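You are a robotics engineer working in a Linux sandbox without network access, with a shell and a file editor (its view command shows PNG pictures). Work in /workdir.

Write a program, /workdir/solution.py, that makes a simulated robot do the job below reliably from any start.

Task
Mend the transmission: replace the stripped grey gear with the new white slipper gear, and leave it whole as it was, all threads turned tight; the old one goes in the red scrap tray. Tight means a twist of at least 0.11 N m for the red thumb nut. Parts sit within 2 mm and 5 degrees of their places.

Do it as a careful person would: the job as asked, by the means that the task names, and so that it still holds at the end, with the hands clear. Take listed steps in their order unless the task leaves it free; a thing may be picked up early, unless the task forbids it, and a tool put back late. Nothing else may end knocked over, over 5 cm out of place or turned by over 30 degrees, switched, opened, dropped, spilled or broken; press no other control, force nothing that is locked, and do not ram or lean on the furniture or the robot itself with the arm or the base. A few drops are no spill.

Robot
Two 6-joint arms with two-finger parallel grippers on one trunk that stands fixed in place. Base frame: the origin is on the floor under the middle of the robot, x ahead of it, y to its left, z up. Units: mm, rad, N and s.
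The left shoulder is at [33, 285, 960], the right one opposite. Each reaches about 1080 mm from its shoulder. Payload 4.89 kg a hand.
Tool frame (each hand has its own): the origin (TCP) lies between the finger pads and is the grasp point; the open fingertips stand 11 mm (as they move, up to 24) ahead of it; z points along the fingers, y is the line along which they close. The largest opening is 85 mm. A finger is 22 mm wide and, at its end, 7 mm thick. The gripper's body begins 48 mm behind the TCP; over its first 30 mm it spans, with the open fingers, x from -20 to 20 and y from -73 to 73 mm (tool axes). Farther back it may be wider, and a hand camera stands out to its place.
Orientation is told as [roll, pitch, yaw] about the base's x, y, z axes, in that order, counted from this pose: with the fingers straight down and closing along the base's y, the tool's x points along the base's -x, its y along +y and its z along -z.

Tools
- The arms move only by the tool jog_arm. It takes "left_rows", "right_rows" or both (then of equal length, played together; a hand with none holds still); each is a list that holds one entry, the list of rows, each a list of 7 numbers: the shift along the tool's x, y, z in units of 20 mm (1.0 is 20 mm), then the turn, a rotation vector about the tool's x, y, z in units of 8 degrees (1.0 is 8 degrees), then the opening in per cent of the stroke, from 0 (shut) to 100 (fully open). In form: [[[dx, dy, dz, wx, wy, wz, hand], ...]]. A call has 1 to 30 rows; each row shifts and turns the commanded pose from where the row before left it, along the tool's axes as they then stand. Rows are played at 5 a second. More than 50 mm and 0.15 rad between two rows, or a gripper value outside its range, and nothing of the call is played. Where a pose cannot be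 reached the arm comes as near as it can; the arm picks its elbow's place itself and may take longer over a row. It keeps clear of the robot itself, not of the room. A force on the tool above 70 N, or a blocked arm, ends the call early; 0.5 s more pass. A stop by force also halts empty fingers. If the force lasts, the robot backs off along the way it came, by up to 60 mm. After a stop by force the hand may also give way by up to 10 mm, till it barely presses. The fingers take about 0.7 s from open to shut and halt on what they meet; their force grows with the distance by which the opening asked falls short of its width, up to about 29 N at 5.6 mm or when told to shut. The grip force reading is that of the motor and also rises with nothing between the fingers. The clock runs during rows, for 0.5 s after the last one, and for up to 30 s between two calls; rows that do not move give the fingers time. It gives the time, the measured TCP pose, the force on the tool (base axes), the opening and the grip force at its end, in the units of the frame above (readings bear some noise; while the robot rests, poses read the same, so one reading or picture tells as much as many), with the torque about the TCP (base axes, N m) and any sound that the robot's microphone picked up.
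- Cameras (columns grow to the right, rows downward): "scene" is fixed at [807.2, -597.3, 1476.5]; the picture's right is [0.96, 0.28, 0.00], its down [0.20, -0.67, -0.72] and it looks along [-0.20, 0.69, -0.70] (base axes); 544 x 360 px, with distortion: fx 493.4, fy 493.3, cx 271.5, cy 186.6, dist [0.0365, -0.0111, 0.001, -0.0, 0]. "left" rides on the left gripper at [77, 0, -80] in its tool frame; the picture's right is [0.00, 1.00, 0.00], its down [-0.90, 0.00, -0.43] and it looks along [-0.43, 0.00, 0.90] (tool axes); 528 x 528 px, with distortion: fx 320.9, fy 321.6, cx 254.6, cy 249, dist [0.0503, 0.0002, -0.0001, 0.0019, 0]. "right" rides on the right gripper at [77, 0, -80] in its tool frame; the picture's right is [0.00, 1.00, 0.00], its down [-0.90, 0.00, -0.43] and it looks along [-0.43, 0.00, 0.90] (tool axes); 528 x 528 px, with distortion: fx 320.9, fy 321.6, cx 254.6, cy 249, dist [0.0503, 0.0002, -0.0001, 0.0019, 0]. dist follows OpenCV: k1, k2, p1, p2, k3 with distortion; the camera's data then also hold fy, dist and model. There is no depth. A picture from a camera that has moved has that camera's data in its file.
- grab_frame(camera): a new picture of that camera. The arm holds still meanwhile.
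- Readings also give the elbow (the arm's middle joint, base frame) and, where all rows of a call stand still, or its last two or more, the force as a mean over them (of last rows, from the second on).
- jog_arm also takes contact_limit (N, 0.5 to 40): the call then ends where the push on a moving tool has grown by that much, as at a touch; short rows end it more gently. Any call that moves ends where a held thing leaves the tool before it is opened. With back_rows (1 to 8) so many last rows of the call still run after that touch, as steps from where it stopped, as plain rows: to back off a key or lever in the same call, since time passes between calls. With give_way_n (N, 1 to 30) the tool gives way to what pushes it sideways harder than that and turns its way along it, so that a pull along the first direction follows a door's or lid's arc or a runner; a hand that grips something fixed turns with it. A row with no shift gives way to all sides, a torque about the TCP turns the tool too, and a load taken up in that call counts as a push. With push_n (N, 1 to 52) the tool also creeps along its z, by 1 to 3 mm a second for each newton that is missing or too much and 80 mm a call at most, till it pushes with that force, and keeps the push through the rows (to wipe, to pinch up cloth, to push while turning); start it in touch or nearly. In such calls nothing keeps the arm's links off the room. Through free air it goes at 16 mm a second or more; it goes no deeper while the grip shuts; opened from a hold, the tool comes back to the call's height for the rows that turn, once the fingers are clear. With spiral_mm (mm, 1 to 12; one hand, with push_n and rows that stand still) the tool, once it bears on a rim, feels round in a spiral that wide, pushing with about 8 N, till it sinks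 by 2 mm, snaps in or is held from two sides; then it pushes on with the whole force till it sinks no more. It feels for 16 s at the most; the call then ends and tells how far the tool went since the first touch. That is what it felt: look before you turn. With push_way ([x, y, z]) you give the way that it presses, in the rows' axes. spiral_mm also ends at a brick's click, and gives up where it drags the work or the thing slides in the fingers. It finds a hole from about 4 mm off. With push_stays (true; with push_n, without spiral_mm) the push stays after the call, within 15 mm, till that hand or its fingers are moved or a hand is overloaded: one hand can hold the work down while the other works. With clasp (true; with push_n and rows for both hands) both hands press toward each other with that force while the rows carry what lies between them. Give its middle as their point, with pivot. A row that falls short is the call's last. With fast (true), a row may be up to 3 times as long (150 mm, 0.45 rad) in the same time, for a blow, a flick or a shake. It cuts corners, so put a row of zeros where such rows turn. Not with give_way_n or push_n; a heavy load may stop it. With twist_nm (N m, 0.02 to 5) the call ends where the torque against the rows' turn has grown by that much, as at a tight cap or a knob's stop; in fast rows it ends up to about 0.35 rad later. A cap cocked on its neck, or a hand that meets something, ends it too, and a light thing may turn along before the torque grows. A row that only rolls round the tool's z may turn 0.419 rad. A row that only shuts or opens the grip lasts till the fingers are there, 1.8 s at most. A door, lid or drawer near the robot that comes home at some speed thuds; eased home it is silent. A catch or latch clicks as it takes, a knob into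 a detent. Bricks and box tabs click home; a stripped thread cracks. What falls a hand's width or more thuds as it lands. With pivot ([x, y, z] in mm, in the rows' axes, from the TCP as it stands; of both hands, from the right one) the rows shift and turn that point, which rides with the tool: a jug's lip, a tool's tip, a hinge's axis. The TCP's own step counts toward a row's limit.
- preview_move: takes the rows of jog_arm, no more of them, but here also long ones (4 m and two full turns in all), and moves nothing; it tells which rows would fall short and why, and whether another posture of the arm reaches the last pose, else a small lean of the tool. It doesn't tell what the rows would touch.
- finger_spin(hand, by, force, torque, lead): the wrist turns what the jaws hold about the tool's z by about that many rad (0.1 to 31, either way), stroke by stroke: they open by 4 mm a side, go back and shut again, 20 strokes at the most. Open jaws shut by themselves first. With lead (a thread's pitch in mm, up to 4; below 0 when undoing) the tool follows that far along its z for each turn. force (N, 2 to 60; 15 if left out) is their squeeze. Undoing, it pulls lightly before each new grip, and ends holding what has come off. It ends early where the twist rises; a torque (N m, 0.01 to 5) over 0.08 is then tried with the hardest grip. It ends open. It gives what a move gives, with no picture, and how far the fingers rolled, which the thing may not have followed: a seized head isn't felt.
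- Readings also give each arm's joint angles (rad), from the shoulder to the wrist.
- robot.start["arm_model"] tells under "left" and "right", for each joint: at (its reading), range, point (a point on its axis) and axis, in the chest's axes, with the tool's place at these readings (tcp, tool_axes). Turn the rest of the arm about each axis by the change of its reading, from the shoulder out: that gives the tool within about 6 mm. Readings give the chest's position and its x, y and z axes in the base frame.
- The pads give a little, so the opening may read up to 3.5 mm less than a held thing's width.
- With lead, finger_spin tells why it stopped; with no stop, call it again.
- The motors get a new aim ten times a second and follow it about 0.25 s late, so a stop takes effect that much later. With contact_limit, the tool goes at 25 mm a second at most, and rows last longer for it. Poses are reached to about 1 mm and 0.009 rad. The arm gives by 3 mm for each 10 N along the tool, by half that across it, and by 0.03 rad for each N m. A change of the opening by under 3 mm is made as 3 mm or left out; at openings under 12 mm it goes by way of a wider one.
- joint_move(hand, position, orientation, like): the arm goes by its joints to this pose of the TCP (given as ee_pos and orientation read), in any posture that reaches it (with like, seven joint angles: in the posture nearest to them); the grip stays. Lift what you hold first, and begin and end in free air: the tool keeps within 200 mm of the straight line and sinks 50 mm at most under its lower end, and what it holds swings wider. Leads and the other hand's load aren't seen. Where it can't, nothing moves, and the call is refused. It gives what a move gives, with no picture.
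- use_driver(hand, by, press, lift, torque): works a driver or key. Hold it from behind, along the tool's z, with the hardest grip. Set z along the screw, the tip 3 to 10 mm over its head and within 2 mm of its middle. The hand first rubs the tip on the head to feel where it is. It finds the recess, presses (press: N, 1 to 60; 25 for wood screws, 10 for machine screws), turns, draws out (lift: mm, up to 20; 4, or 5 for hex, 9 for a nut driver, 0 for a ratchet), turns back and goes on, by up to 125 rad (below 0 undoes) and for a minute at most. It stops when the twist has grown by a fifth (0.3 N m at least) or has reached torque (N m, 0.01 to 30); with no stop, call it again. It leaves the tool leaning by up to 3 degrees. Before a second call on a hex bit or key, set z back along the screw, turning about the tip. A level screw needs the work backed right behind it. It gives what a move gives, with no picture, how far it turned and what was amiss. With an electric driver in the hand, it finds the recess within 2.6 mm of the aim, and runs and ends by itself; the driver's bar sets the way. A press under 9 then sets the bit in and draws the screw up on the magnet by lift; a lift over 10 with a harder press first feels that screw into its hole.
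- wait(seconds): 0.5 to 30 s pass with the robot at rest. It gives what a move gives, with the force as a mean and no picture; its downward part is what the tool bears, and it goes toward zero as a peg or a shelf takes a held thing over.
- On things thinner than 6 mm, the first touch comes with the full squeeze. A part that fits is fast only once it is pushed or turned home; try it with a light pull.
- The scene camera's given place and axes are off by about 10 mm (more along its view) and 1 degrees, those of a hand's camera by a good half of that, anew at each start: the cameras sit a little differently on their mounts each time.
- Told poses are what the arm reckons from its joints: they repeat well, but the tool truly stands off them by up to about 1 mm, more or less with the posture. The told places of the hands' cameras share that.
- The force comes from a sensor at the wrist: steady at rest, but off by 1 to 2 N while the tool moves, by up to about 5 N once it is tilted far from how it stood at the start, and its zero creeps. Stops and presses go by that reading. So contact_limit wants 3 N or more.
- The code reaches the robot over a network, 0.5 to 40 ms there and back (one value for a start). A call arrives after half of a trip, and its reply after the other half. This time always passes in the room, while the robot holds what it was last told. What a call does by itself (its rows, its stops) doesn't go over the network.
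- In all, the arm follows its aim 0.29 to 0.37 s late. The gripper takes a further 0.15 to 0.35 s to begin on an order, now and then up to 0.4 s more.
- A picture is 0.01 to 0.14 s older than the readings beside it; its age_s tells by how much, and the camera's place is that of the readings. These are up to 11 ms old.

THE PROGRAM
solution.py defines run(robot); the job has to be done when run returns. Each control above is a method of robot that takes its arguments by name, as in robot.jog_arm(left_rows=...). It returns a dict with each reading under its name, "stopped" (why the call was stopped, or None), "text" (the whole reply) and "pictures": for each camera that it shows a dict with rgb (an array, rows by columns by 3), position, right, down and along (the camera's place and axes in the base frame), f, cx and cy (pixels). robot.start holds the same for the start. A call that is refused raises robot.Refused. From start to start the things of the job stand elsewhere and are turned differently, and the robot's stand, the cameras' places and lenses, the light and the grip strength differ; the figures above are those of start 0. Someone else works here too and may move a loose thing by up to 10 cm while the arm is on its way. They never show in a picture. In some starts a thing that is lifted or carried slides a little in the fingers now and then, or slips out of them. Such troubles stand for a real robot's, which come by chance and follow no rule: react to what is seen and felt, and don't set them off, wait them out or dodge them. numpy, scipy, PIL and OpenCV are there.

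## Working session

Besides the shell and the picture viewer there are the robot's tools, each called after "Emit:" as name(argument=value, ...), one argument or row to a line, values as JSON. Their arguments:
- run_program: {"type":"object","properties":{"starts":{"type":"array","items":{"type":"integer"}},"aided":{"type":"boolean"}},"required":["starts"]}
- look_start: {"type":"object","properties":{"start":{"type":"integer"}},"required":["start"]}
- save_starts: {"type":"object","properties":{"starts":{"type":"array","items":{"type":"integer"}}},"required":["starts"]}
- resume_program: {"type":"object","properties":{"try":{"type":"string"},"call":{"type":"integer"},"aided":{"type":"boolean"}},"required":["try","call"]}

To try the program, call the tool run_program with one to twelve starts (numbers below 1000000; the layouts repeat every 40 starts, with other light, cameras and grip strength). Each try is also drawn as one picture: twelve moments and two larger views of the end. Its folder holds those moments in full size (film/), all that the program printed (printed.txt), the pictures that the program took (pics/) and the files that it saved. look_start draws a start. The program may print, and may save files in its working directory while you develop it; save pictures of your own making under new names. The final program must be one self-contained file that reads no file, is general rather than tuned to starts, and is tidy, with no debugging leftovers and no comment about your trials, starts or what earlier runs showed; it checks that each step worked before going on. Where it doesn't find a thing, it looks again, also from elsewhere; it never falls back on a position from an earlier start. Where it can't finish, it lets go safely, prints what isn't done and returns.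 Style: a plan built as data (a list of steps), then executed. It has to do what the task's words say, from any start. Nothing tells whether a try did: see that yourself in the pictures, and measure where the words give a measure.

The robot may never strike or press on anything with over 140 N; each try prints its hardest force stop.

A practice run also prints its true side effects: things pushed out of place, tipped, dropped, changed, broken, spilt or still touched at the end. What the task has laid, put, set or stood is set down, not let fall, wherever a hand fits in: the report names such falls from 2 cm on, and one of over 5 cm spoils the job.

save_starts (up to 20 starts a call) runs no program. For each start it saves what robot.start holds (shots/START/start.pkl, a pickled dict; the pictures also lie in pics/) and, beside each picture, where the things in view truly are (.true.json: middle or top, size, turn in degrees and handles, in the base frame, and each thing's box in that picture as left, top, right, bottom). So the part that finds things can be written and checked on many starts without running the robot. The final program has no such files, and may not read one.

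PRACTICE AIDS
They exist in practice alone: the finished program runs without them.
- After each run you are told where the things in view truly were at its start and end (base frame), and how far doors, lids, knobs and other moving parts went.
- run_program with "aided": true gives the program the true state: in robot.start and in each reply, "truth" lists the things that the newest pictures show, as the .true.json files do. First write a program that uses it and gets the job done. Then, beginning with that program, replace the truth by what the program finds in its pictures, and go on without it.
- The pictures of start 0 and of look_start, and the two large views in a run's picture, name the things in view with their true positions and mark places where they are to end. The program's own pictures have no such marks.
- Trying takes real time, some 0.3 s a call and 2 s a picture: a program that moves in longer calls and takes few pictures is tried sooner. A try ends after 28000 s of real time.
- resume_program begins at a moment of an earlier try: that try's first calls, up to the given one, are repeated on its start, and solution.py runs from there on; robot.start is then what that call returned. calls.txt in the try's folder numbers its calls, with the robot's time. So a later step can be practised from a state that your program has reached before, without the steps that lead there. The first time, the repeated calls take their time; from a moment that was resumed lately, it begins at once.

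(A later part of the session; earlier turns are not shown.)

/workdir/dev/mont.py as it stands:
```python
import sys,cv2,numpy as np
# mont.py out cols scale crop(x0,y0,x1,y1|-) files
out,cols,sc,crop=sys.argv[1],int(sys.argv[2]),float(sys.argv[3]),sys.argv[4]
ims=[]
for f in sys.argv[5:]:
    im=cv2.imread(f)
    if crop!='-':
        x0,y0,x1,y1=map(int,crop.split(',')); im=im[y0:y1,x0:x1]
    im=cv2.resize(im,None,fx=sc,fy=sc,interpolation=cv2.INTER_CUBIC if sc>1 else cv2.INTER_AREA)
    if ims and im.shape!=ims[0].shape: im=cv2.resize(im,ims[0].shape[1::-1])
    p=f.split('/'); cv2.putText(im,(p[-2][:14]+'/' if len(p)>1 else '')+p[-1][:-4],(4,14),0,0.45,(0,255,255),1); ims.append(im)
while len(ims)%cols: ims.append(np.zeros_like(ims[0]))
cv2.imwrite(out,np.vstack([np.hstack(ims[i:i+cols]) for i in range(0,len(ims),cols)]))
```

Emit:
run_program(
  starts=[4],
  aided=true,
)

```text
start 4: the program ran to its end; ended at 87 s after 74 calls; force stops 0; side effects: none; picture: runs/005_start4/film.png
truly, at the start (base frame, mm): white slipper gear middle [761.0, -115.0, 754.0], turned -92.0 degrees; silver pressure plate middle [721.0, 14.0, 807.0], turned -45.0 degrees; green slipper spring middle [721.0, 14.0, 818.0], turned -45.0 degrees; red thumb nut middle [721.0, 14.0, 829.0], turned -45.0 degrees; clear gear cover middle [721.0, 14.0, 815.0], turned -45.0 degrees; stripped grey gear middle [721.0, 14.0, 798.0], turned -45.0 degrees; red scrap tray top [552.0, 71.0, 754.0], turned -45.0 degrees; red scrap tray middle [552.0, 71.0, 761.0], turned -45.0 degrees
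truly, at the end (base frame, mm): white slipper gear middle [761.0, -115.0, 754.0], turned -92.0 degrees; silver pressure plate middle [721.0, 14.0, 807.0], turned -45.0 degrees; green slipper spring middle [721.0, 14.0, 818.0], turned -45.0 degrees; red thumb nut middle [721.0, 14.0, 829.0], turned -45.0 degrees; clear gear cover middle [721.0, 14.0, 815.0], turned -45.0 degrees; stripped grey gear middle [721.0, 14.0, 798.0], turned -45.0 degrees; red scrap tray top [552.0, 71.0, 754.0], turned -45.0 degrees; red scrap tray middle [552.0, 71.0, 761.0], turned -45.0 degrees; gold pack plug middle [928.0, 52.0, 753.0], turned 49.0 degrees; gold pack lead middle [965.0, 10.0, 753.0]; gold label pack middle [1032.0, -57.0, 758.0], turned -45.0 degrees; charge current dial middle [955.0, 203.0, 806.0], turned to 0.0 degrees (shut -60.0, open 60.0); charger start key middle [987.0, 171.0, 800.0], slid to -0.0 (shut 0.0, open 2.0); pack charger middle [1001.0, 194.0, 776.0], turned -45.0 degrees; sponge middle [841.0, 332.0, 765.0]; load test key middle [1083.0, 58.0, 778.0], slid to -0.0 (shut 0.0, open 2.0)
truly, parts that move: charge current dial turns from -60 (shut) to 60 (open) degrees: 0 at the start, 0 to 0 on the way, 0 at the end; charger start key slides from 0 (shut) to 2 (open) mm: -0 at the start, -0 to -0 on the way, -0 at the end; load test key slides from 0 (shut) to 2 (open) mm: -0 at the start, -0 to -0 on the way, -0 at the end
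60. -60. 755.] err [ 0.1  0.  17. ] [ 0.  0. -2.] f [0.1 0.2 0.9] gap 42.5 stopped in row 6 (right hand): the force on the tool changed by as much as was asked; the commanded pose now lies on the row's line, as far along as the tool got
clock: 62.7
  op 50 gap 42.5 z 772.0 772.0 f [0.1 0.2 0.9] [-0.2  0.3  0.5]
t 64.6 cmd [660.1 -60.  792. ] err [-0.4 -0.2 -0.1] [-0. -2. -2.] f [-0.1  0.1 -0.4] gap 42.5 None
t 66.8 cmd [660. -60. 780.] err [-0.3  0.1  0.4] [-0. -2. -2.] f [-0.3  0.4  0.5] gap 30.3 None
t 68.5 cmd [660. -60. 755.] err [-0.3 -0.1 18.6] [ 0.  0. -2.] f [0.  0.4 1.1] gap 30.3 stopped in row 6 (right hand): the force on the tool changed by as much as was asked; the commanded pose now lies on the row's line, as far along as the tool got
clock: 68.5
  op 35 gap 30.3 z 773.6 773.6 f [0.  0.4 1.1] [-0.4  0.2  0.6]
t 70.4 cmd [659.7 -60.1 793.6] err [-0.4  0.  -0.3] [-0. -2. -2.] f [-0.2  0.2 -0.2] gap 30.3 None
t 72.6 cmd [660. -60. 780.] err [ 0.4  0.9 -0.2] [-0. -2. -2.] f [0.1 0.2 0.2] gap 21.1 None
t 74.2 cmd [660. -60. 755.] err [-0.2  0.4 19. ] [-0. -2. -2.] f [0.1 0.  0.9] gap 21.1 stopped in row 5 (right hand): the force on the tool changed by as much as was asked; the commanded pose now lies on the row's line, as far along as the tool got
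clock: 74.2
  op 25 gap 21.1 z 774.0 774.1 f [0.1 0.  0.9] [-0.1  0.   0.6]
t 76.2 cmd [659.7 -59.5 794.1] err [-0.1 -0.1 -0.8] [-0. -2. -2.] f [-0.1 -0.4 -0.2] gap 21.1 None
t 78.2 cmd [660. -60. 780.] err [ 0.5 -0.3  0. ] [-0. -2. -2.] f [-0.1  0.1  0.6] gap 13.3 None
t 79.7 cmd [660. -60. 755.] err [ 0.3 -0.2 19.3] [-0. -2. -2.] f [-0.2 -0.1  0.8] gap 13.3 stopped in row 5 (right hand): the force on the tool changed by as much as was asked; the commanded pose now lies on the row's line, as far along as the tool got
clock: 79.7
  op 16 gap 13.3 z 774.3 774.3 f [-0.2 -0.1  0.8] [-0.2 -0.4  0.5]
t 81.6 cmd [660.3 -60.2 794.3] err [ 0.2  0.1 -0.5] [ 2. -2. -2.] f [-0.6  0.1 -0.1] gap 13.3 None
t 83.8 cmd [660. -60. 780.] err [ 0.5 -0.2  0. ] [ 2. -2. -2.] f [-0.6 -0.2  0. ] gap 0.0 None
t 85.4 cmd [660. -60. 755.] err [ 0.5  0.  18.7] [-0. -2. -2.] f [-0.3  0.3  0.9] gap 0.0 stopped in row 5 (right hand): the force on the tool changed by as much as was asked; the commanded pose now lies on the row's line, as far along as the tool got
clock: 85.4
  op 0 gap 0.0 z 773.7 773.7 f [-0.3  0.3  0.9] [-0.3  0.2  0.1]
t 87.3 cmd [660.4 -60.  793.7] err [-0.1 -0.2  0. ] [ 2. -4. -2.] f [-0.1  0.3  0. ] gap 0.0 None
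```

```bash
cd /workdir; cat $(ls -d runs/* | tail -1)/printed.txt
```

```text
t 4.0 cmd [660. -60. 900.] err [-0.7 -0.1 -0.3] [-2.  2.  0.] f [-0.6  0.  -0.3] gap 85.1 None
t 5.3 cmd [660. -60. 900.] err [-0.8 -0.3 -0.1] [0. 0. 0.] f [-0.5  0.3  0.1] gap 85.1 None
t 6.6 cmd [660. -60. 900.] err [-0.8 -0.3 -0.1] [0. 0. 0.] f [-0.4  0.1  0. ] gap 85.1 None
t 7.9 cmd [660. -60. 800.] err [-0.6 -0.4 -0.1] [0. 2. 0.] f [-0.3  0.1  0.1] gap 85.1 None
t 9.2 cmd [660. -60. 800.] err [-0.5 -0.4  0.1] [0. 0. 0.] f [-0.2  0.1  0.4] gap 85.1 None
t 10.1 cmd [660.3 -60.  800. ] err [-0.8 -0.4  0. ] [0. 0. 0.] f [-0.3 -0.3  0.2] gap 85.1 None
t 11.0 cmd [660.6 -60.  800. ] err [-1.1 -0.4  0. ] [0. 0. 0.] f [-0.2  0.   0.1] gap 85.1 None
t 11.8 cmd [660.9 -60.  800. ] err [ 0.  -0.2 -0.1] [0. 0. 0.] f [0.  0.3 0.3] gap 85.1 None
t 12.7 cmd [661.2 -60.  800. ] err [-0.4 -0.2  0. ] [0. 0. 0.] f [-0.1  0.2  0.1] gap 85.1 None
t 13.6 cmd [661.5 -60.  800. ] err [-0.7 -0.2  0. ] [0. 0. 0.] f [-0.3  0.2  0.3] gap 85.1 None
t 14.5 cmd [661.8 -60.  800. ] err [-1.  -0.2  0. ] [0. 0. 0.] f [-0.2  0.   0.1] gap 85.1 None
t 15.4 cmd [661.5 -60.  800. ] err [-0.7 -0.2  0. ] [0. 0. 0.] f [-0.3  0.3  0.2] gap 85.1 None
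t 16.3 cmd [661.2 -60.  800. ] err [-0.4 -0.2  0. ] [0. 0. 0.] f [-0.4  0.   0.3] gap 85.1 None
t 17.2 cmd [660.9 -60.  800. ] err [-0.1 -0.2  0. ] [0. 0. 0.] f [-0.4  0.4  0.1] gap 85.1 None
t 18.1 cmd [660.6 -60.  800. ] err [-0.5 -1.2  0. ] [0. 0. 0.] f [-0.1  0.2  0.2] gap 85.1 None
t 19.0 cmd [660.3 -60.  800. ] err [-0.8 -0.5  0.2] [0. 0. 0.] f [-0.3  0.  -0.1] gap 85.1 None
t 19.9 cmd [660. -60. 800.] err [-0.4 -0.5  0.2] [0. 0. 0.] f [-0.2  0.1  0. ] gap 85.1 None
t 20.8 cmd [660.  -59.7 800. ] err [-0.5 -0.8  0.2] [0. 0. 0.] f [-0.2 -0.2  0. ] gap 85.1 None
t 21.6 cmd [660.  -59.4 800. ] err [-0.4 -1.1  0.2] [0. 0. 0.] f [-0.2  0.   0. ] gap 85.1 None
t 22.5 cmd [660.  -59.1 800. ] err [-0.5 -1.4  0.2] [0. 0. 0.] f [-0.3  0.  -0.2] gap 85.1 None
t 23.4 cmd [660.  -58.8 800. ] err [-0.6  0.1  0. ] [0. 0. 0.] f [-0.5  0.3 -0.3] gap 85.1 None
t 24.3 cmd [660.  -59.1 800. ] err [-0.6  0.3  0. ] [0. 0. 0.] f [-0.5  0.3 -0.1] gap 85.1 None
t 25.2 cmd [660.  -59.4 800. ] err [-0.3 -0.9  0.2] [0. 0. 0.] f [-0.3  0.1  0. ] gap 85.1 None
t 26.1 cmd [660.  -59.7 800. ] err [-0.4 -0.5  0. ] [0. 0. 0.] f [-0.5  0.4  0. ] gap 85.1 None
t 27.0 cmd [660. -60. 800.] err [-0.4 -0.2  0.1] [0. 0. 0.] f [-0.3  0.1  0. ] gap 85.1 None
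t 27.9 cmd [660.  -60.  799.7] err [-0.4 -0.2  0.4] [0. 0. 0.] f [-0.4  0.1  0. ] gap 85.1 None
t 28.8 cmd [660.  -60.  799.4] err [-0.4 -0.2  0.7] [0. 0. 0.] f [-0.3  0.1 -0.1] gap 85.1 None
t 29.7 cmd [660.  -60.  799.1] err [-1.  -0.1 -0.1] [0. 0. 0.] f [-0.5  0.2 -0.4] gap 85.1 None
t 31.6 cmd [660.  -60.  799.1] err [-0.6 -0.5 -0. ] [1.39 1.44 3.  ] f [-0.1 -0.1  0. ] gap 85.1 None
t 32.9 cmd [660.  -60.  799.1] err [-0.6 -0.5 -0. ] [1.39 1.44 1.  ] f [-0.1  0.   0. ] gap 85.1 None
t 35.9 cmd [660.  -60.  799.1] err [-0.7 -0.4  0.1] [-1.39  1.44 -1.  ] f [-0.4  0.7  0. ] gap 85.1 None
t 37.2 cmd [660.  -60.  799.1] err [-0.6 -0.4  0.1] [-1.39  1.43  1.  ] f [-0.5  0.7 -0.1] gap 85.1 None
t 39.1 cmd [660.  -60.  799.1] err [-0.8 -0.3  0.1] [0. 0. 0.] f [-0.4  0.4  0.2] gap 85.1 None
t 40.9 cmd [660. -60. 780.] err [-0.2  0.  -0.2] [ 0.  0. -2.] f [-0.4  0.2  0.5] gap 85.1 None
t 44.0 cmd [660. -60. 755.] err [-0.8 -0.2  5.6] [ 0.  0. -2.] f [-0.4  0.   0.7] gap 85.1 stopped in row 13 (right hand): the force on the tool changed by as much as was asked; the commanded pose now lies on the row's line, as far along as the tool got
clock: 44.0
left_ee_pos: [450.0, 399.7, 1099.9]
left_orientation: [0.0, 0.0, 0.002]
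left_ft_force: [0.0, 0.0, -0.1]
left_wrist_torque: [-0.01, 0.0, 0.0]
left_finger_gap: 85.1
left_finger_force: 0.2
left_joint angles: [-0.298, -0.298, 0.0, 1.93, 1.634, 1.571, -0.298]
left_elbow: [-57.0, 376.9, 1366.2]
right_ee_pos: [659.2, -60.2, 760.6]
right_orientation: [0.0, 0.0, -0.002]
right_ft_force: [-0.4, 0.0, 0.7]
right_wrist_torque: [0.01, -0.06, 0.03]
right_finger_gap: 85.1
right_finger_force: 0.2
right_joint angles: [0.347, 0.768, 0.0, 1.538, 2.306, 1.571, 0.349]
right_elbow: [334.9, -313.1, 1265.8]
right joints allow a turn about the tool's z of: [2.618, -3.316]
chest position: [-0.2, -0.0, 960.1]
chest axes: [[1.0, 0.0, 0.0], [0.0, 1.0, 0.0], [0.0, 0.0, 1.0]]
stopped in row 13 (right hand): the force on the tool changed by as much as was asked; the commanded pose now lies on the row's line, as far along as the tool got
  op 100 gap 85.1 z 760.6 760.6 f [-0.4  0.   0.7] [ 0.1 -0.2  0.2]
t 45.9 cmd [659.2 -60.2 780.6] err [-0.3 -0.1 -0.1] [ 0.  0. -2.] f [-0.1 -0.1 -0.3] gap 85.1 None
t 48.2 cmd [660. -60. 780.] err [ 0.4 -0.4 -0.3] [ 0.  0. -2.] f [-0.4  0.  -0.1] gap 68.5 None
t 50.7 cmd [660. -60. 755.] err [ 0.1 -0.1 11.5] [ 0.  0. -2.] f [-0.1  0.1  0.6] gap 68.5 stopped in row 9 (right hand): the force on the tool changed by as much as was asked; the commanded pose now lies on the row's line, as far along as the tool got
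clock: 50.7
  op 80 gap 68.5 z 766.5 766.5 f [-0.1  0.1  0.6] [-0.1  0.3  0.4]
t 52.6 cmd [660.1 -60.1 786.5] err [ 0.  -0.3  0. ] [ 0.  0. -2.] f [-0.4 -0.4 -0.4] gap 68.5 None
t 54.8 cmd [660. -60. 780.] err [ 0.2 -0.1  0.3] [ 0.  0. -2.] f [-0.4 -0.3  0.3] gap 54.4 None
t 56.8 cmd [660. -60. 755.] err [ 0.1 -0.3 14.8] [ 0.  0. -2.] f [-0.2  0.1  1.1] gap 54.4 stopped in row 8 (right hand): the force on the tool changed by as much as was asked; the commanded pose now lies on the row's line, as far along as the tool got
clock: 56.8
  op 64 gap 54.4 z 769.8 769.8 f [-0.2  0.1  1.1] [-0.4  0.   0.4]
t 58.7 cmd [660.1 -60.3 789.8] err [0.1 0.1 0.2] [-0. -2. -2.] f [ 0.   0.1 -0.1] gap 54.4 None
t 60.9 cmd [660. -60. 780.] err [ 0.2  0.  -0.1] [ 0.  0. -2.] f [ 0.  -0.1  0.3] gap 42.5 None
t 62.7 cmd [660. -60. 755.] err [ 0.1  0.  17. ] [ 0.  0. -2.] f [0.1 0.2 0.9] gap 42.5 stopped in row 6 (right hand): the force on the tool changed by as much as was asked; the commanded pose now lies on the row's line, as far along as the tool got
clock: 62.7
  op 50 gap 42.5 z 772.0 772.0 f [0.1 0.2 0.9] [-0.2  0.3  0.5]
t 64.6 cmd [660.1 -60.  792. ] err [-0.4 -0.2 -0.1] [-0. -2. -2.] f [-0.1  0.1 -0.4] gap 42.5 None
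t 66.8 cmd [660. -60. 780.] err [-0.3  0.1  0.4] [-0. -2. -2.] f [-0.3  0.4  0.5] gap 30.3 None
t 68.5 cmd [660. -60. 755.] err [-0.3 -0.1 18.6] [ 0.  0. -2.] f [0.  0.4 1.1] gap 30.3 stopped in row 6 (right hand): the force on the tool changed by as much as was asked; the commanded pose now lies on the row's line, as far along as the tool got
clock: 68.5
  op 35 gap 30.3 z 773.6 773.6 f [0.  0.4 1.1] [-0.4  0.2  0.6]
t 70.4 cmd [659.7 -60.1 793.6] err [-0.4  0.  -0.3] [-0. -2. -2.] f [-0.2  0.2 -0.2] gap 30.3 None
t 72.6 cmd [660. -60. 780.] err [ 0.4  0.9 -0.2] [-0. -2. -2.] f [0.1 0.2 0.2] gap 21.1 None
t 74.2 cmd [660. -60. 755.] err [-0.2  0.4 19. ] [-0. -2. -2.] f [0.1 0.  0.9] gap 21.1 stopped in row 5 (right hand): the force on the tool changed by as much as was asked; the commanded pose now lies on the row's line, as far along as the tool got
clock: 74.2
  op 25 gap 21.1 z 774.0 774.1 f [0.1 0.  0.9] [-0.1  0.   0.6]
t 76.2 cmd [659.7 -59.5 794.1] err [-0.1 -0.1 -0.8] [-0. -2. -2.] f [-0.1 -0.4 -0.2] gap 21.1 None
t 78.2 cmd [660. -60. 780.] err [ 0.5 -0.3  0. ] [-0. -2. -2.] f [-0.1  0.1  0.6] gap 13.3 None
t 79.7 cmd [660. -60. 755.] err [ 0.3 -0.2 19.3] [-0. -2. -2.] f [-0.2 -0.1  0.8] gap 13.3 stopped in row 5 (right hand): the force on the tool changed by as much as was asked; the commanded pose now lies on the row's line, as far along as the tool got
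clock: 79.7
  op 16 gap 13.3 z 774.3 774.3 f [-0.2 -0.1  0.8] [-0.2 -0.4  0.5]
t 81.6 cmd [660.3 -60.2 794.3] err [ 0.2  0.1 -0.5] [ 2. -2. -2.] f [-0.6  0.1 -0.1] gap 13.3 None
t 83.8 cmd [660. -60. 780.] err [ 0.5 -0.2  0. ] [ 2. -2. -2.] f [-0.6 -0.2  0. ] gap 0.0 None
t 85.4 cmd [660. -60. 755.] err [ 0.5  0.  18.7] [-0. -2. -2.] f [-0.3  0.3  0.9] gap 0.0 stopped in row 5 (right hand): the force on the tool changed by as much as was asked; the commanded pose now lies on the row's line, as far along as the tool got
clock: 85.4
  op 0 gap 0.0 z 773.7 773.7 f [-0.3  0.3  0.9] [-0.3  0.2  0.1]
t 87.3 cmd [660.4 -60.  793.7] err [-0.1 -0.2  0. ] [ 2. -4. -2.] f [-0.1  0.3  0. ] gap 0.0 None
```

```bash
cd /workdir/dev; cat > lib.py <<'E'
import numpy as np, cv2, pickle, time
from scipy.spatial.transform import Rotation as Rot
np.set_printoptions(precision=2,suppress=True,linewidth=200)
LOG=open('log.txt','w')
def log(*a): print(*a,file=LOG,flush=True)
R0=np.diag([-1.,1.,-1.])
def Rz(a): return Rot.from_euler('z',a).as_matrix()
def down(yaw,pitch=0,roll=0): return Rz(yaw)@Rot.from_euler('y',pitch).as_matrix()@Rot.from_euler('x',roll).as_matrix()@R0
def tip(gap): return float(np.interp(gap,[0,13,21,30,42.5,54.4,68.5,85],[23.8,24.2,24,23.5,22,19.8,16.5,10.7]))
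class Arm:
    def __init__(s,robot,hand):
        s.r=robot; s.h=hand; s.take(robot.start); s.open=min(100,s.gap/0.85); s.sync()
        if s.gf>8: s.open=0
    def sync(s): s.cp=s.p.copy(); s.cR=s.R.copy()
    def take(s,d):
        s.d=d; h=s.h
        s.p=np.array(d[h+'_ee_pos'],float); s.R=Rot.from_euler('xyz',d[h+'_orientation']).as_matrix()@R0
        s.gap=d[h+'_finger_gap']; s.f=np.array(d[h+'_ft_force']); s.t=np.array(d[h+'_wrist_torque']); s.gf=d[h+'_finger_force']
        return d
    def log(s,tag=''):
        d=s.d;h=s.h
        extra=[l for l in d['text'].split('\n') if not l.startswith(('left_','right_','chest','clock','right joints','left joints'))]
        log(f"[{d['clock']:.1f}] {tag} p={s.p} o={d[h+'_orientation']} gap={s.gap} gf={s.gf} f={s.f} t={s.t}",*extra)
    def jog(s,rows,**k):
        return s.take(s.r.jog_arm(**{s.h+'_rows':[[list(map(float,r)) for r in rows]]},**k))
    def rows(s,p,R,step=40,astep=0.14):
        p0,Ra=s.cp,s.cR
        rv=Rot.from_matrix(Ra.T@R).as_rotvec(); dp=np.array(p,float)-p0
        n=max(1,int(np.ceil(max(np.linalg.norm(dp)/step,np.linalg.norm(rv)/astep))))
        out=[]
        for i in range(n):
            Ri=Ra@Rot.from_rotvec(rv*i/n).as_matrix()
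            out.append([*(Ri.T@dp/n/20),*(rv/n/np.radians(8)),s.open])
        return out
    def go(s,p,R=None,step=40,astep=0.14,op=None,hold=0,**k):
        if op is not None: s.open=op
        if R is None: R=s.cR
        p=np.array(p,float)
        rows=s.rows(p,R,step,astep)+[[0]*6+[s.open]]*hold
        for i in range(0,len(rows),30):
            s.jog(rows[i:i+30],**k)
            if s.d['stopped']: break
        if s.d['stopped']:
            u=p-s.cp; u/=max(np.linalg.norm(u),1e-9)
            s.cp=s.cp+u*((s.p-s.cp)@u)
            if np.linalg.norm(R-s.cR)>1e-6: s.sync()
        else: s.cp=p; s.cR=R
        if 'push_n' in k: s.sync()
        return s.d
    def z(s,z,**k): return s.go([*s.cp[:2],z],**k)
    def fine(s,p,R=None,tol=0.3):
        p=np.array(p,float); s.go(p,R)
        for i in range(5):
            e=p-s.p
            if np.linalg.norm(e[:2])<tol: break
            q=s.cp+e; s.z(s.cp[2]+4); s.go(q)
    def grip(s,op,n=1):
        s.open=op; return s.jog([[0]*6+[op]]*n)
    def wait(s,t=0.5): return s.take(s.r.wait(seconds=t))
    def spin(s,**k):
        s.take(s.r.finger_spin(hand=s.h,**k)); s.sync(); s.open=0 if s.gf>5 else s.gap/.85; s.log(f'spin {k}')
    def snap(s,name,cam=None):
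        d=s.r.grab_frame(camera=cam or s.h)
        pic=d['pictures'][cam or s.h]; s.truth=d
        pickle.dump(dict(pic=pic,p=s.p,R=s.R,gap=s.gap,truth=d.get('truth')),open(f'{name}.pkl','wb'))
        cv2.imwrite(f'{name}.png',pic['rgb'][:,:,::-1])
        log('   snap',name,[(t['name'].split()[-1],t['centre'],t.get('yaw'),t.get('tilt')) for t in d.get('truth',[]) if 'centre' in t and t['name'].split()[-1] in('gear','plate','spring','nut','cover')])
        return pic
def truth(d,name):
    for t in d.get('truth',[]):
        if t['name']==name and 'centre' in t: return t
CAM=np.array([77,0,-80.]); ALONG=np.array([-0.43,0,0.9])/np.hypot(.43,.9)
def view(target,R,dist): return np.array(target,float)-R@(CAM+ALONG*dist)
E
cat > e3.py <<'E'
def run(robot):
    a=Arm(robot,'right')
    c=np.array([721.2,14.1]); 
    L=Arm(robot,'left'); L.go([450,400,1100])
    a.go([*c,900],down(0),op=60); a.fine([*c,875]); a.z(847,step=10); a.log('at knob'); a.snap('a0')
    a.grip(0); a.log('grip'); a.snap('a1')
    for i in range(10):
        a.z(a.cp[2]+1,hold=2); a.log('pull')
    a.snap('a2')
    a.z(910,step=10); a.log('up'); a.snap('a3')
E
cat lib.py e3.py > ../solution.py
```

```text
(no output)
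```

Emit:
run_program(
  starts=[4],
  aided=true,
)

```text
start 4: the program ran to its end; ended at 34 s after 30 calls; force stops 0; side effects: slipper cover is still touched; picture: runs/006_start4/film.png
truly, at the start (base frame, mm): white slipper gear middle [761.0, -115.0, 754.0], turned -92.0 degrees; silver pressure plate middle [721.0, 14.0, 807.0], turned -45.0 degrees; green slipper spring middle [721.0, 14.0, 818.0], turned -45.0 degrees; red thumb nut middle [721.0, 14.0, 829.0], turned -45.0 degrees; clear gear cover middle [721.0, 14.0, 815.0], turned -45.0 degrees; stripped grey gear middle [721.0, 14.0, 798.0], turned -45.0 degrees; red scrap tray top [552.0, 71.0, 754.0], turned -45.0 degrees; red scrap tray middle [552.0, 71.0, 761.0], turned -45.0 degrees
truly, at the end (base frame, mm): white slipper gear middle [761.0, -115.0, 754.0], turned -92.0 degrees; silver pressure plate middle [721.0, 14.0, 807.0], turned -45.0 degrees; green slipper spring middle [721.0, 14.0, 818.0], turned -45.0 degrees; red thumb nut middle [721.0, 14.0, 829.0], turned -45.0 degrees; clear gear cover middle [721.0, 14.0, 877.0], turned -45.0 degrees; stripped grey gear middle [721.0, 14.0, 798.0], turned -45.0 degrees; red scrap tray top [552.0, 71.0, 754.0], turned -45.0 degrees; green pack plug middle [889.0, 13.0, 753.0], turned 49.0 degrees; red scrap tray middle [552.0, 71.0, 761.0], turned -45.0 degrees; green pack lead middle [926.0, -29.0, 753.0]; gold pack plug middle [928.0, 52.0, 753.0], turned 49.0 degrees; gold pack lead middle [965.0, 10.0, 753.0]; charge current dial middle [955.0, 203.0, 806.0], turned to 0.0 degrees (shut -60.0, open 60.0); charger start key middle [987.0, 171.0, 800.0], slid to -0.0 (shut 0.0, open 2.0); gold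 label pack middle [1032.0, -57.0, 758.0], turned -45.0 degrees; pack charger middle [1001.0, 194.0, 776.0], turned -45.0 degrees
truly, parts that move: charge current dial turns from -60 (shut) to 60 (open) degrees: 0 at the start, 0 to 0 on the way, 0 at the end; charger start key slides from 0 (shut) to 2 (open) mm: -0 at the start, -0 to -0 on the way, -0 at the end
```

```bash
cd /workdir; cd $(ls -d runs/* | tail -1); cat log.txt; python3 /workdir/dev/mont.py /tmp/x.png 2 1.5 40,100,490,528 a0.png a1.png a2.png a3.png
```

```text
[15.3] at knob p=[720.8  14.2 847.3] o=[0.0, 0.0, 0.0] gap=51.1 gf=0.0 f=[-0.3 -0.1  0.4] t=[ 0.   -0.07  0.  ]
   snap a0 [('gear', [761.0, -115.0, 754.0], -92.0, 0), ('plate', [721.0, 14.0, 807.0], -45.0, 0), ('spring', [721.0, 14.0, 818.0], -45.0, 0), ('nut', [721.0, 14.0, 829.0], -45.0, 0), ('cover', [721.0, 14.0, 815.0], -45.0, 0), ('gear', [721.0, 14.0, 798.0], -45.0, 0)]
[16.9] grip p=[720.7  14.3 847.4] o=[0.0, 0.0, 0.0] gap=32.6 gf=43.1 f=[-0.5  0.5  0.4] t=[-0.03 -0.09  0.01]
   snap a1 [('gear', [761.0, -115.0, 754.0], -92.0, 0), ('plate', [721.0, 14.0, 807.0], -45.0, 0), ('spring', [721.0, 14.0, 818.0], -45.0, 0), ('nut', [721.0, 14.0, 829.0], -45.0, 0), ('cover', [721.0, 14.0, 815.0], -45.0, 0), ('gear', [721.0, 14.0, 798.0], -45.0, 0)]
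[19.1] pull p=[720.7  14.3 847.4] o=[0.0, 0.0, 0.0] gap=32.6 gf=42.4 f=[-0.5  0.1 -2.3] t=[-0.02 -0.12  0.01]
[21.3] pull p=[720.7  14.2 849.3] o=[0.0, 0.0, 0.0] gap=32.6 gf=42.7 f=[-0.3 -0.1  0.1] t=[ 0.   -0.06  0.03] heard: pop
[22.6] pull p=[720.7  14.2 850.3] o=[0.0, 0.0, 0.0] gap=32.6 gf=42.5 f=[-0.4 -0.3 -0.5] t=[ 0.02 -0.07  0.02]
[23.9] pull p=[720.6  14.4 851.4] o=[0.0, 0.0, 0.0] gap=32.6 gf=42.5 f=[-0.4 -0.1 -0.5] t=[ 0.   -0.08  0.01]
[25.2] pull p=[720.7  14.4 852.2] o=[0.0, 0.0, 0.0] gap=32.6 gf=42.9 f=[-0.4 -0.4 -0.4] t=[ 0.04 -0.09  0.  ]
[26.5] pull p=[720.8  14.2 853. ] o=[0.0, 0.0, 0.0] gap=32.6 gf=42.8 f=[-0.2 -0.1 -0.5] t=[ 0.01 -0.08 -0.01]
[27.8] pull p=[720.5  14.3 854.2] o=[0.0, 0.0, 0.0] gap=32.6 gf=42.3 f=[-0.1  0.  -0.3] t=[-0.02 -0.06  0.01]
[29.1] pull p=[720.9  14.4 855.1] o=[0.0, 0.0, 0.0] gap=32.6 gf=43.0 f=[ 0.1 -0.1 -0.6] t=[ 0.01 -0.02  0.01]
[30.4] pull p=[720.8  14.4 856.2] o=[0.0, 0.0, 0.0] gap=32.6 gf=42.7 f=[ 0.3 -0.1 -0.4] t=[0.02 0.02 0.  ]
[31.7] pull p=[720.8  14.2 857.1] o=[0.0, 0.0, 0.0] gap=32.6 gf=42.5 f=[ 0.   0.  -0.6] t=[ 0.01 -0.03  0.  ]
   snap a2 [('gear', [761.0, -115.0, 754.0], -92.0, 0), ('plate', [721.0, 14.0, 807.0], -45.0, 0), ('spring', [721.0, 14.0, 818.0], -45.0, 0), ('nut', [721.0, 14.0, 829.0], -45.0, 0), ('cover', [721.0, 14.0, 824.0], -45.0, 0), ('gear', [721.0, 14.0, 798.0], -45.0, 0)]
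[33.6] up p=[720.9  14.4 909.8] o=[0.0, 0.0, 0.0] gap=32.6 gf=42.5 f=[-0.6 -0.2 -0.3] t=[ 0.02 -0.09  0.  ]
   snap a3 [('gear', [761.0, -115.0, 754.0], -92.0, 0), ('plate', [721.0, 14.0, 807.0], -45.0, 0), ('spring', [721.0, 14.0, 818.0], -45.0, 0), ('nut', [721.0, 14.0, 829.0], -45.0, 0), ('cover', [721.0, 14.0, 877.0], -45.0, 0), ('gear', [721.0, 14.0, 798.0], -45.0, 0)]
```

View /tmp/x.png

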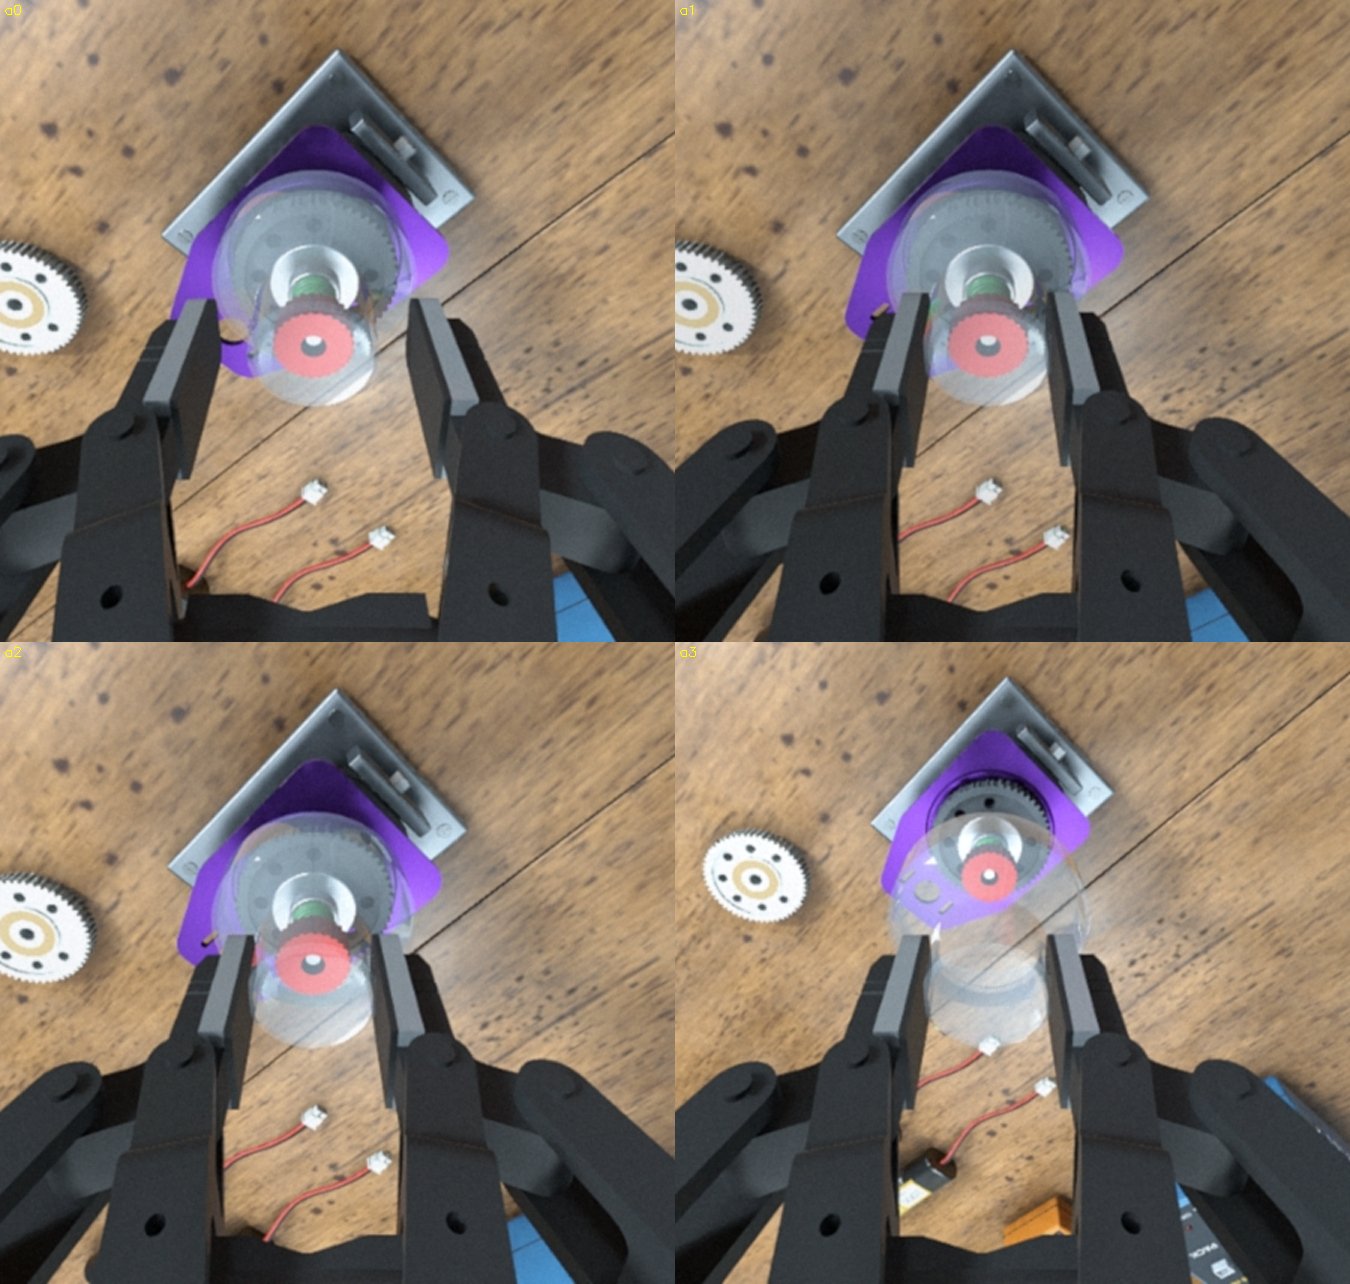

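```bash
cd /workdir/dev; cat > e4.py <<'E'
def run(robot):
    a=Arm(robot,'right')
    c=np.array([721.2,14.1]); 
    def put(xy,zt,op,name):
        a.go([*xy,a.cp[2]]); a.z(zt+8); a.z(zt-4,step=2,contact_limit=3); a.log('touch '+name); a.grip(op); a.log('open'); a.z(a.cp[2]+40); a.snap('put_'+name); a.z(890)
    put([660,-100],847-39,60,'cover')
    a.go([*c,880],op=45); a.snap('b0'); a.fine([*c,865]); a.snap('b1'); a.z(849.5,step=10); a.log('at nut'); a.snap('b2')
    a.spin(by=-3,lead=-0.8); a.snap('b3')
    a.spin(by=-31,lead=-0.8); a.snap('b4')
E
cat lib.py e4.py > ../solution.py
```

```text
(no output)
```

Emit:
resume_program(
  try="006_start4",
  call=30,
  aided=true,
)

```text
start 4: the program ran to its end; ended at 139 s after 19 calls; force stops 0; side effects: none; picture: runs/007_start4/film.png
truly, at the start (base frame, mm): white slipper gear middle [761.0, -115.0, 754.0], turned -92.0 degrees; silver pressure plate middle [721.0, 14.0, 807.0], turned -45.0 degrees; green slipper spring middle [721.0, 14.0, 818.0], turned -45.0 degrees; red thumb nut middle [721.0, 14.0, 829.0], turned -45.0 degrees; clear gear cover middle [721.0, 14.0, 815.0], turned -45.0 degrees; stripped grey gear middle [721.0, 14.0, 798.0], turned -45.0 degrees; red scrap tray top [552.0, 71.0, 754.0], turned -45.0 degrees; red scrap tray middle [552.0, 71.0, 761.0], turned -45.0 degrees
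truly, at the end (base frame, mm): white slipper gear middle [761.0, -115.0, 754.0], turned -92.0 degrees; silver pressure plate middle [721.0, 14.0, 807.0], turned -45.0 degrees; green slipper spring middle [721.0, 14.0, 818.0], turned -45.0 degrees; red thumb nut middle [721.0, 14.0, 832.0], turned -113.0 degrees; clear gear cover middle [660.0, -100.0, 775.0], turned -45.0 degrees; stripped grey gear middle [721.0, 14.0, 798.0], turned -45.0 degrees; red scrap tray top [552.0, 71.0, 754.0], turned -45.0 degrees; red scrap tray middle [552.0, 71.0, 761.0], turned -45.0 degrees; gold pack plug middle [928.0, 52.0, 753.0], turned 49.0 degrees; gold pack lead middle [965.0, 10.0, 753.0]; charge current dial middle [955.0, 203.0, 806.0], turned to 0.0 degrees (shut -60.0, open 60.0); charger start key middle [987.0, 171.0, 800.0], slid to -0.0 (shut 0.0, open 2.0); gold label pack middle [1032.0, -57.0, 758.0], turned -45.0 degrees; pack charger middle [1001.0, 194.0, 776.0], turned -45.0 degrees; sponge middle [841.0, 332.0, 765.0]; load test key middle [1083.0, 58.0, 778.0], slid to -0.0 (shut 0.0, open 2.0)
truly, parts that move: charge current dial turns from -60 (shut) to 60 (open) degrees: 0 at the start, 0 to 0 on the way, 0 at the end; charger start key slides from 0 (shut) to 2 (open) mm: -0 at the start, -0 to -0 on the way, -0 at the end; load test key slides from 0 (shut) to 2 (open) mm: -0 at the start, -0 to -0 on the way, -0 at the end
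```

```bash
cd /workdir; cd $(ls -d runs/* | tail -1); cat log.txt; python3 /workdir/dev/mont.py /tmp/x.png 3 1.6 100,150,420,470 put_cover.png b?.png; tail -3 calls.txt
```

```text
[38.3] touch cover p=[660.  -99.9 808.2] o=[0.0, 0.0, 0.0] gap=32.6 gf=42.9 f=[-0.2  0.   1.1] t=[-0.02 -0.04  0.01] stopped in row 6 (right hand): the force on the tool changed by as much as was asked; the commanded pose now lies on the row's line, as far along as the tool got
[39.6] open p=[659.9 -99.9 808.2] o=[0.0, 0.0, 0.0] gap=51.4 gf=0.1 f=[-0.2  0.1  0.3] t=[-0.02 -0.04  0.03]
   snap put_cover [('gear', [761.0, -115.0, 754.0], -92.0, 0), ('plate', [721.0, 14.0, 807.0], -45.0, 0), ('spring', [721.0, 14.0, 818.0], -45.0, 0), ('nut', [721.0, 14.0, 829.0], -45.0, 0), ('cover', [660.0, -100.0, 775.0], -45.0, 0), ('gear', [721.0, 14.0, 798.0], -45.0, 0)]
   snap b0 [('gear', [761.0, -115.0, 754.0], -92.0, 0), ('plate', [721.0, 14.0, 807.0], -45.0, 0), ('spring', [721.0, 14.0, 818.0], -45.0, 0), ('nut', [721.0, 14.0, 829.0], -45.0, 0), ('cover', [660.0, -100.0, 775.0], -45.0, 0), ('gear', [721.0, 14.0, 798.0], -45.0, 0)]
   snap b1 [('gear', [761.0, -115.0, 754.0], -92.0, 0), ('plate', [721.0, 14.0, 807.0], -45.0, 0), ('spring', [721.0, 14.0, 818.0], -45.0, 0), ('nut', [721.0, 14.0, 829.0], -45.0, 0), ('cover', [660.0, -100.0, 775.0], -45.0, 0), ('gear', [721.0, 14.0, 798.0], -45.0, 0)]
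[47.2] at nut p=[720.9  13.7 849.2] o=[0.0, 0.0, 0.0] gap=38.5 gf=0.0 f=[0.1 0.2 0.6] t=[-0.02  0.01  0.  ]
   snap b2 [('gear', [761.0, -115.0, 754.0], -92.0, 0), ('plate', [721.0, 14.0, 807.0], -45.0, 0), ('spring', [721.0, 14.0, 818.0], -45.0, 0), ('nut', [721.0, 14.0, 829.0], -45.0, 0), ('cover', [660.0, -100.0, 775.0], -45.0, 0), ('gear', [721.0, 14.0, 798.0], -45.0, 0)]
[70.7] spin {'by': -3, 'lead': -0.8} p=[721.   14.2 849.9] o=[-0.001, -0.002, 0.904] gap=31.1 gf=0.2 f=[-0.1  0.   0.2] t=[-0.01 -0.04 -0.01] fingers rolled: -3.002 strokes: 3
   snap b3 [('gear', [761.0, -115.0, 754.0], -92.0, 0), ('plate', [721.0, 14.0, 807.0], -45.0, 0), ('spring', [721.0, 14.0, 818.0], -45.0, 0), ('nut', [721.0, 14.0, 830.0], 126.0, 0), ('cover', [660.0, -100.0, 775.0], -45.0, 0), ('gear', [721.0, 14.0, 798.0], -45.0, 0)]
[138.7] spin {'by': -31, 'lead': -0.8} p=[720.7  14.1 853.4] o=[-0.009, -0.004, 3.004] gap=31.1 gf=0.0 f=[ 0.2  0.  -0.4] t=[-0.01  0.02  0.  ] fingers rolled: -14.661 strokes: 6
   snap b4 [('gear', [761.0, -115.0, 754.0], -92.0, 0), ('plate', [721.0, 14.0, 807.0], -45.0, 0), ('spring', [721.0, 14.0, 818.0], -45.0, 0), ('nut', [721.0, 14.0, 832.0], -113.0, 0), ('cover', [660.0, -100.0, 775.0], -45.0, 0), ('gear', [721.0, 14.0, 798.0], -45.0, 0)]
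47 70.7 s grab_frame
48 138.7 s finger_spin
49 138.7 s grab_frame
```

View /tmp/x.png

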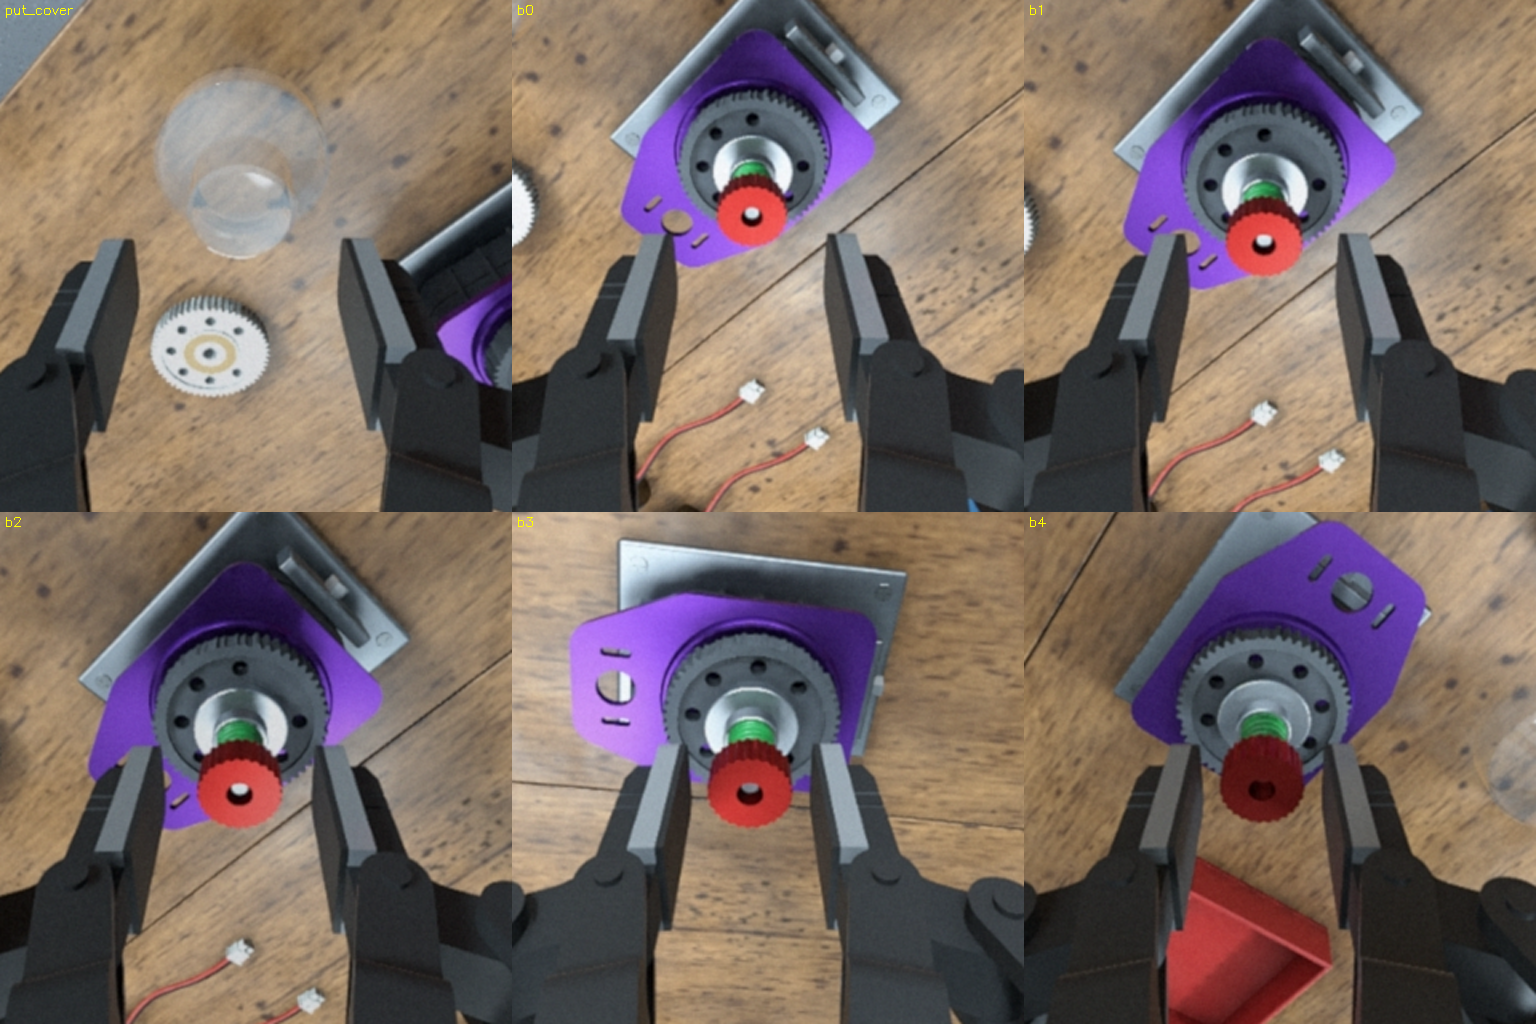

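```bash
cd /workdir/dev; cat > e5.py <<'E'
def run(robot):
    t0=time.time()
    a=Arm(robot,'right')
    c=np.array([721.2,14.1]); 
    for i in range(4):
        a.spin(by=-31,lead=-1.0); a.snap(f'b{i}'); log(time.time()-t0)
        if a.gf>3: break
    a.z(a.cp[2]+3,step=1); a.log('lift'); a.z(a.cp[2]+10,step=2); a.log('lift'); a.snap('c0')
    a.go([*c,880],down(0)); a.snap('c1')
E
cat lib.py e5.py > ../solution.py; tail -1 ../runs/007*/calls.txt
```

```text
49 138.7 s grab_frame
```

Emit:
resume_program(
  try="007_start4",
  call=48,
  aided=true,
)

```text
start 4: the program ran to its end; ended at 257 s after 9 calls; force stops 0; side effects: slipper nut is still touched; picture: runs/008_start4/film.png
truly, at the start (base frame, mm): white slipper gear middle [761.0, -115.0, 754.0], turned -92.0 degrees; silver pressure plate middle [721.0, 14.0, 807.0], turned -45.0 degrees; green slipper spring middle [721.0, 14.0, 818.0], turned -45.0 degrees; red thumb nut middle [721.0, 14.0, 829.0], turned -45.0 degrees; clear gear cover middle [721.0, 14.0, 815.0], turned -45.0 degrees; stripped grey gear middle [721.0, 14.0, 798.0], turned -45.0 degrees; red scrap tray top [552.0, 71.0, 754.0], turned -45.0 degrees; red scrap tray middle [552.0, 71.0, 761.0], turned -45.0 degrees
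truly, at the end (base frame, mm): white slipper gear middle [761.0, -115.0, 754.0], turned -92.0 degrees; silver pressure plate middle [721.0, 14.0, 807.0], turned -45.0 degrees; green slipper spring middle [721.0, 14.0, 818.0], turned -45.0 degrees; red thumb nut middle [722.0, 14.0, 858.0], turned -105.0 degrees; clear gear cover middle [660.0, -100.0, 775.0], turned -45.0 degrees; stripped grey gear middle [721.0, 14.0, 798.0], turned -45.0 degrees; red scrap tray top [552.0, 71.0, 754.0], turned -45.0 degrees; green pack plug middle [889.0, 13.0, 753.0], turned 49.0 degrees; red scrap tray middle [552.0, 71.0, 761.0], turned -45.0 degrees; green pack lead middle [926.0, -29.0, 753.0]; gold pack plug middle [928.0, 52.0, 753.0], turned 49.0 degrees; gold pack lead middle [965.0, 10.0, 753.0]; charge current dial middle [955.0, 203.0, 806.0], turned to 0.0 degrees (shut -60.0, open 60.0); green label pack middle [993.0, -95.0, 758.0], turned -45.0 degrees; charger start key middle [987.0, 171.0, 800.0], slid to -0.0 (shut 0.0, open 2.0); gold label pack middle [1032.0, -57.0, 758.0], turned -45.0 degrees
truly, parts that move: charge current dial turns from -60 (shut) to 60 (open) degrees: 0 at the start, 0 to 0 on the way, 0 at the end; charger start key slides from 0 (shut) to 2 (open) mm: -0 at the start, -0 to -0 on the way, -0 at the end
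```

```bash
cd /workdir; cd $(ls -d runs/* | tail -1); cat log.txt; python3 /workdir/dev/mont.py /tmp/x.png 3 1.6 100,150,420,470 b?.png c?.png; tail -3 calls.txt
```

```text
[202.6] spin {'by': -31, 'lead': -1.0} p=[721.1  14.1 855.9] o=[-0.004, -0.007, 3.0] gap=31.1 gf=0.1 f=[-0.2  0.1 -0.3] t=[-0.04 -0.06 -0.02] fingers rolled: -12.566 strokes: 5
   snap b0 [('gear', [761.0, -115.0, 754.0], -92.0, 0), ('plate', [721.0, 14.0, 807.0], -45.0, 0), ('spring', [721.0, 14.0, 818.0], -45.0, 0), ('nut', [721.0, 14.0, 834.0], -113.0, 0), ('cover', [660.0, -100.0, 775.0], -45.0, 0), ('gear', [721.0, 14.0, 798.0], -45.0, 0)]
94.50577569007874
[248.5] spin {'by': -31, 'lead': -1.0} p=[721.5  14.4 862.2] o=[0.003, -0.009, 2.993] gap=20.4 gf=43.1 f=[-0.1 -0.2 -0.8] t=[ 0.   -0.03  0.02] fingers rolled: -9.425 strokes: 4 stopped: it has come off its thread and is still held
   snap b1 [('gear', [761.0, -115.0, 754.0], -92.0, 0), ('plate', [721.0, 14.0, 807.0], -45.0, 0), ('spring', [721.0, 14.0, 818.0], -45.0, 0), ('nut', [721.0, 14.0, 840.0], 66.0, 1), ('cover', [660.0, -100.0, 775.0], -45.0, 0), ('gear', [721.0, 14.0, 798.0], -45.0, 0)]
159.33826422691345
[249.9] lift p=[721.4  14.4 865.2] o=[0.003, -0.009, 2.993] gap=20.4 gf=43.0 f=[-0.3 -0.4 -0.4] t=[ 0.04 -0.04  0.01]
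[251.6] lift p=[721.6  14.6 875.5] o=[0.003, -0.009, 2.993] gap=20.4 gf=42.0 f=[ 0.1 -0.2 -0.1] t=[0.   0.   0.02]
   snap c0 [('gear', [761.0, -115.0, 754.0], -92.0, 0), ('plate', [721.0, 14.0, 807.0], -45.0, 0), ('spring', [721.0, 14.0, 818.0], -45.0, 0), ('nut', [721.0, 14.0, 854.0], 66.0, 1), ('cover', [660.0, -100.0, 775.0], -45.0, 0), ('gear', [721.0, 14.0, 798.0], -45.0, 0)]
   snap c1 [('gear', [761.0, -115.0, 754.0], -92.0, 0), ('plate', [721.0, 14.0, 807.0], -45.0, 0), ('spring', [721.0, 14.0, 818.0], -45.0, 0), ('nut', [722.0, 14.0, 858.0], -105.0, 1), ('cover', [660.0, -100.0, 775.0], -45.0, 0), ('gear', [721.0, 14.0, 798.0], -45.0, 0)]
55 251.6 s grab_frame
56 256.7 s jog_arm
57 256.7 s grab_frame
```

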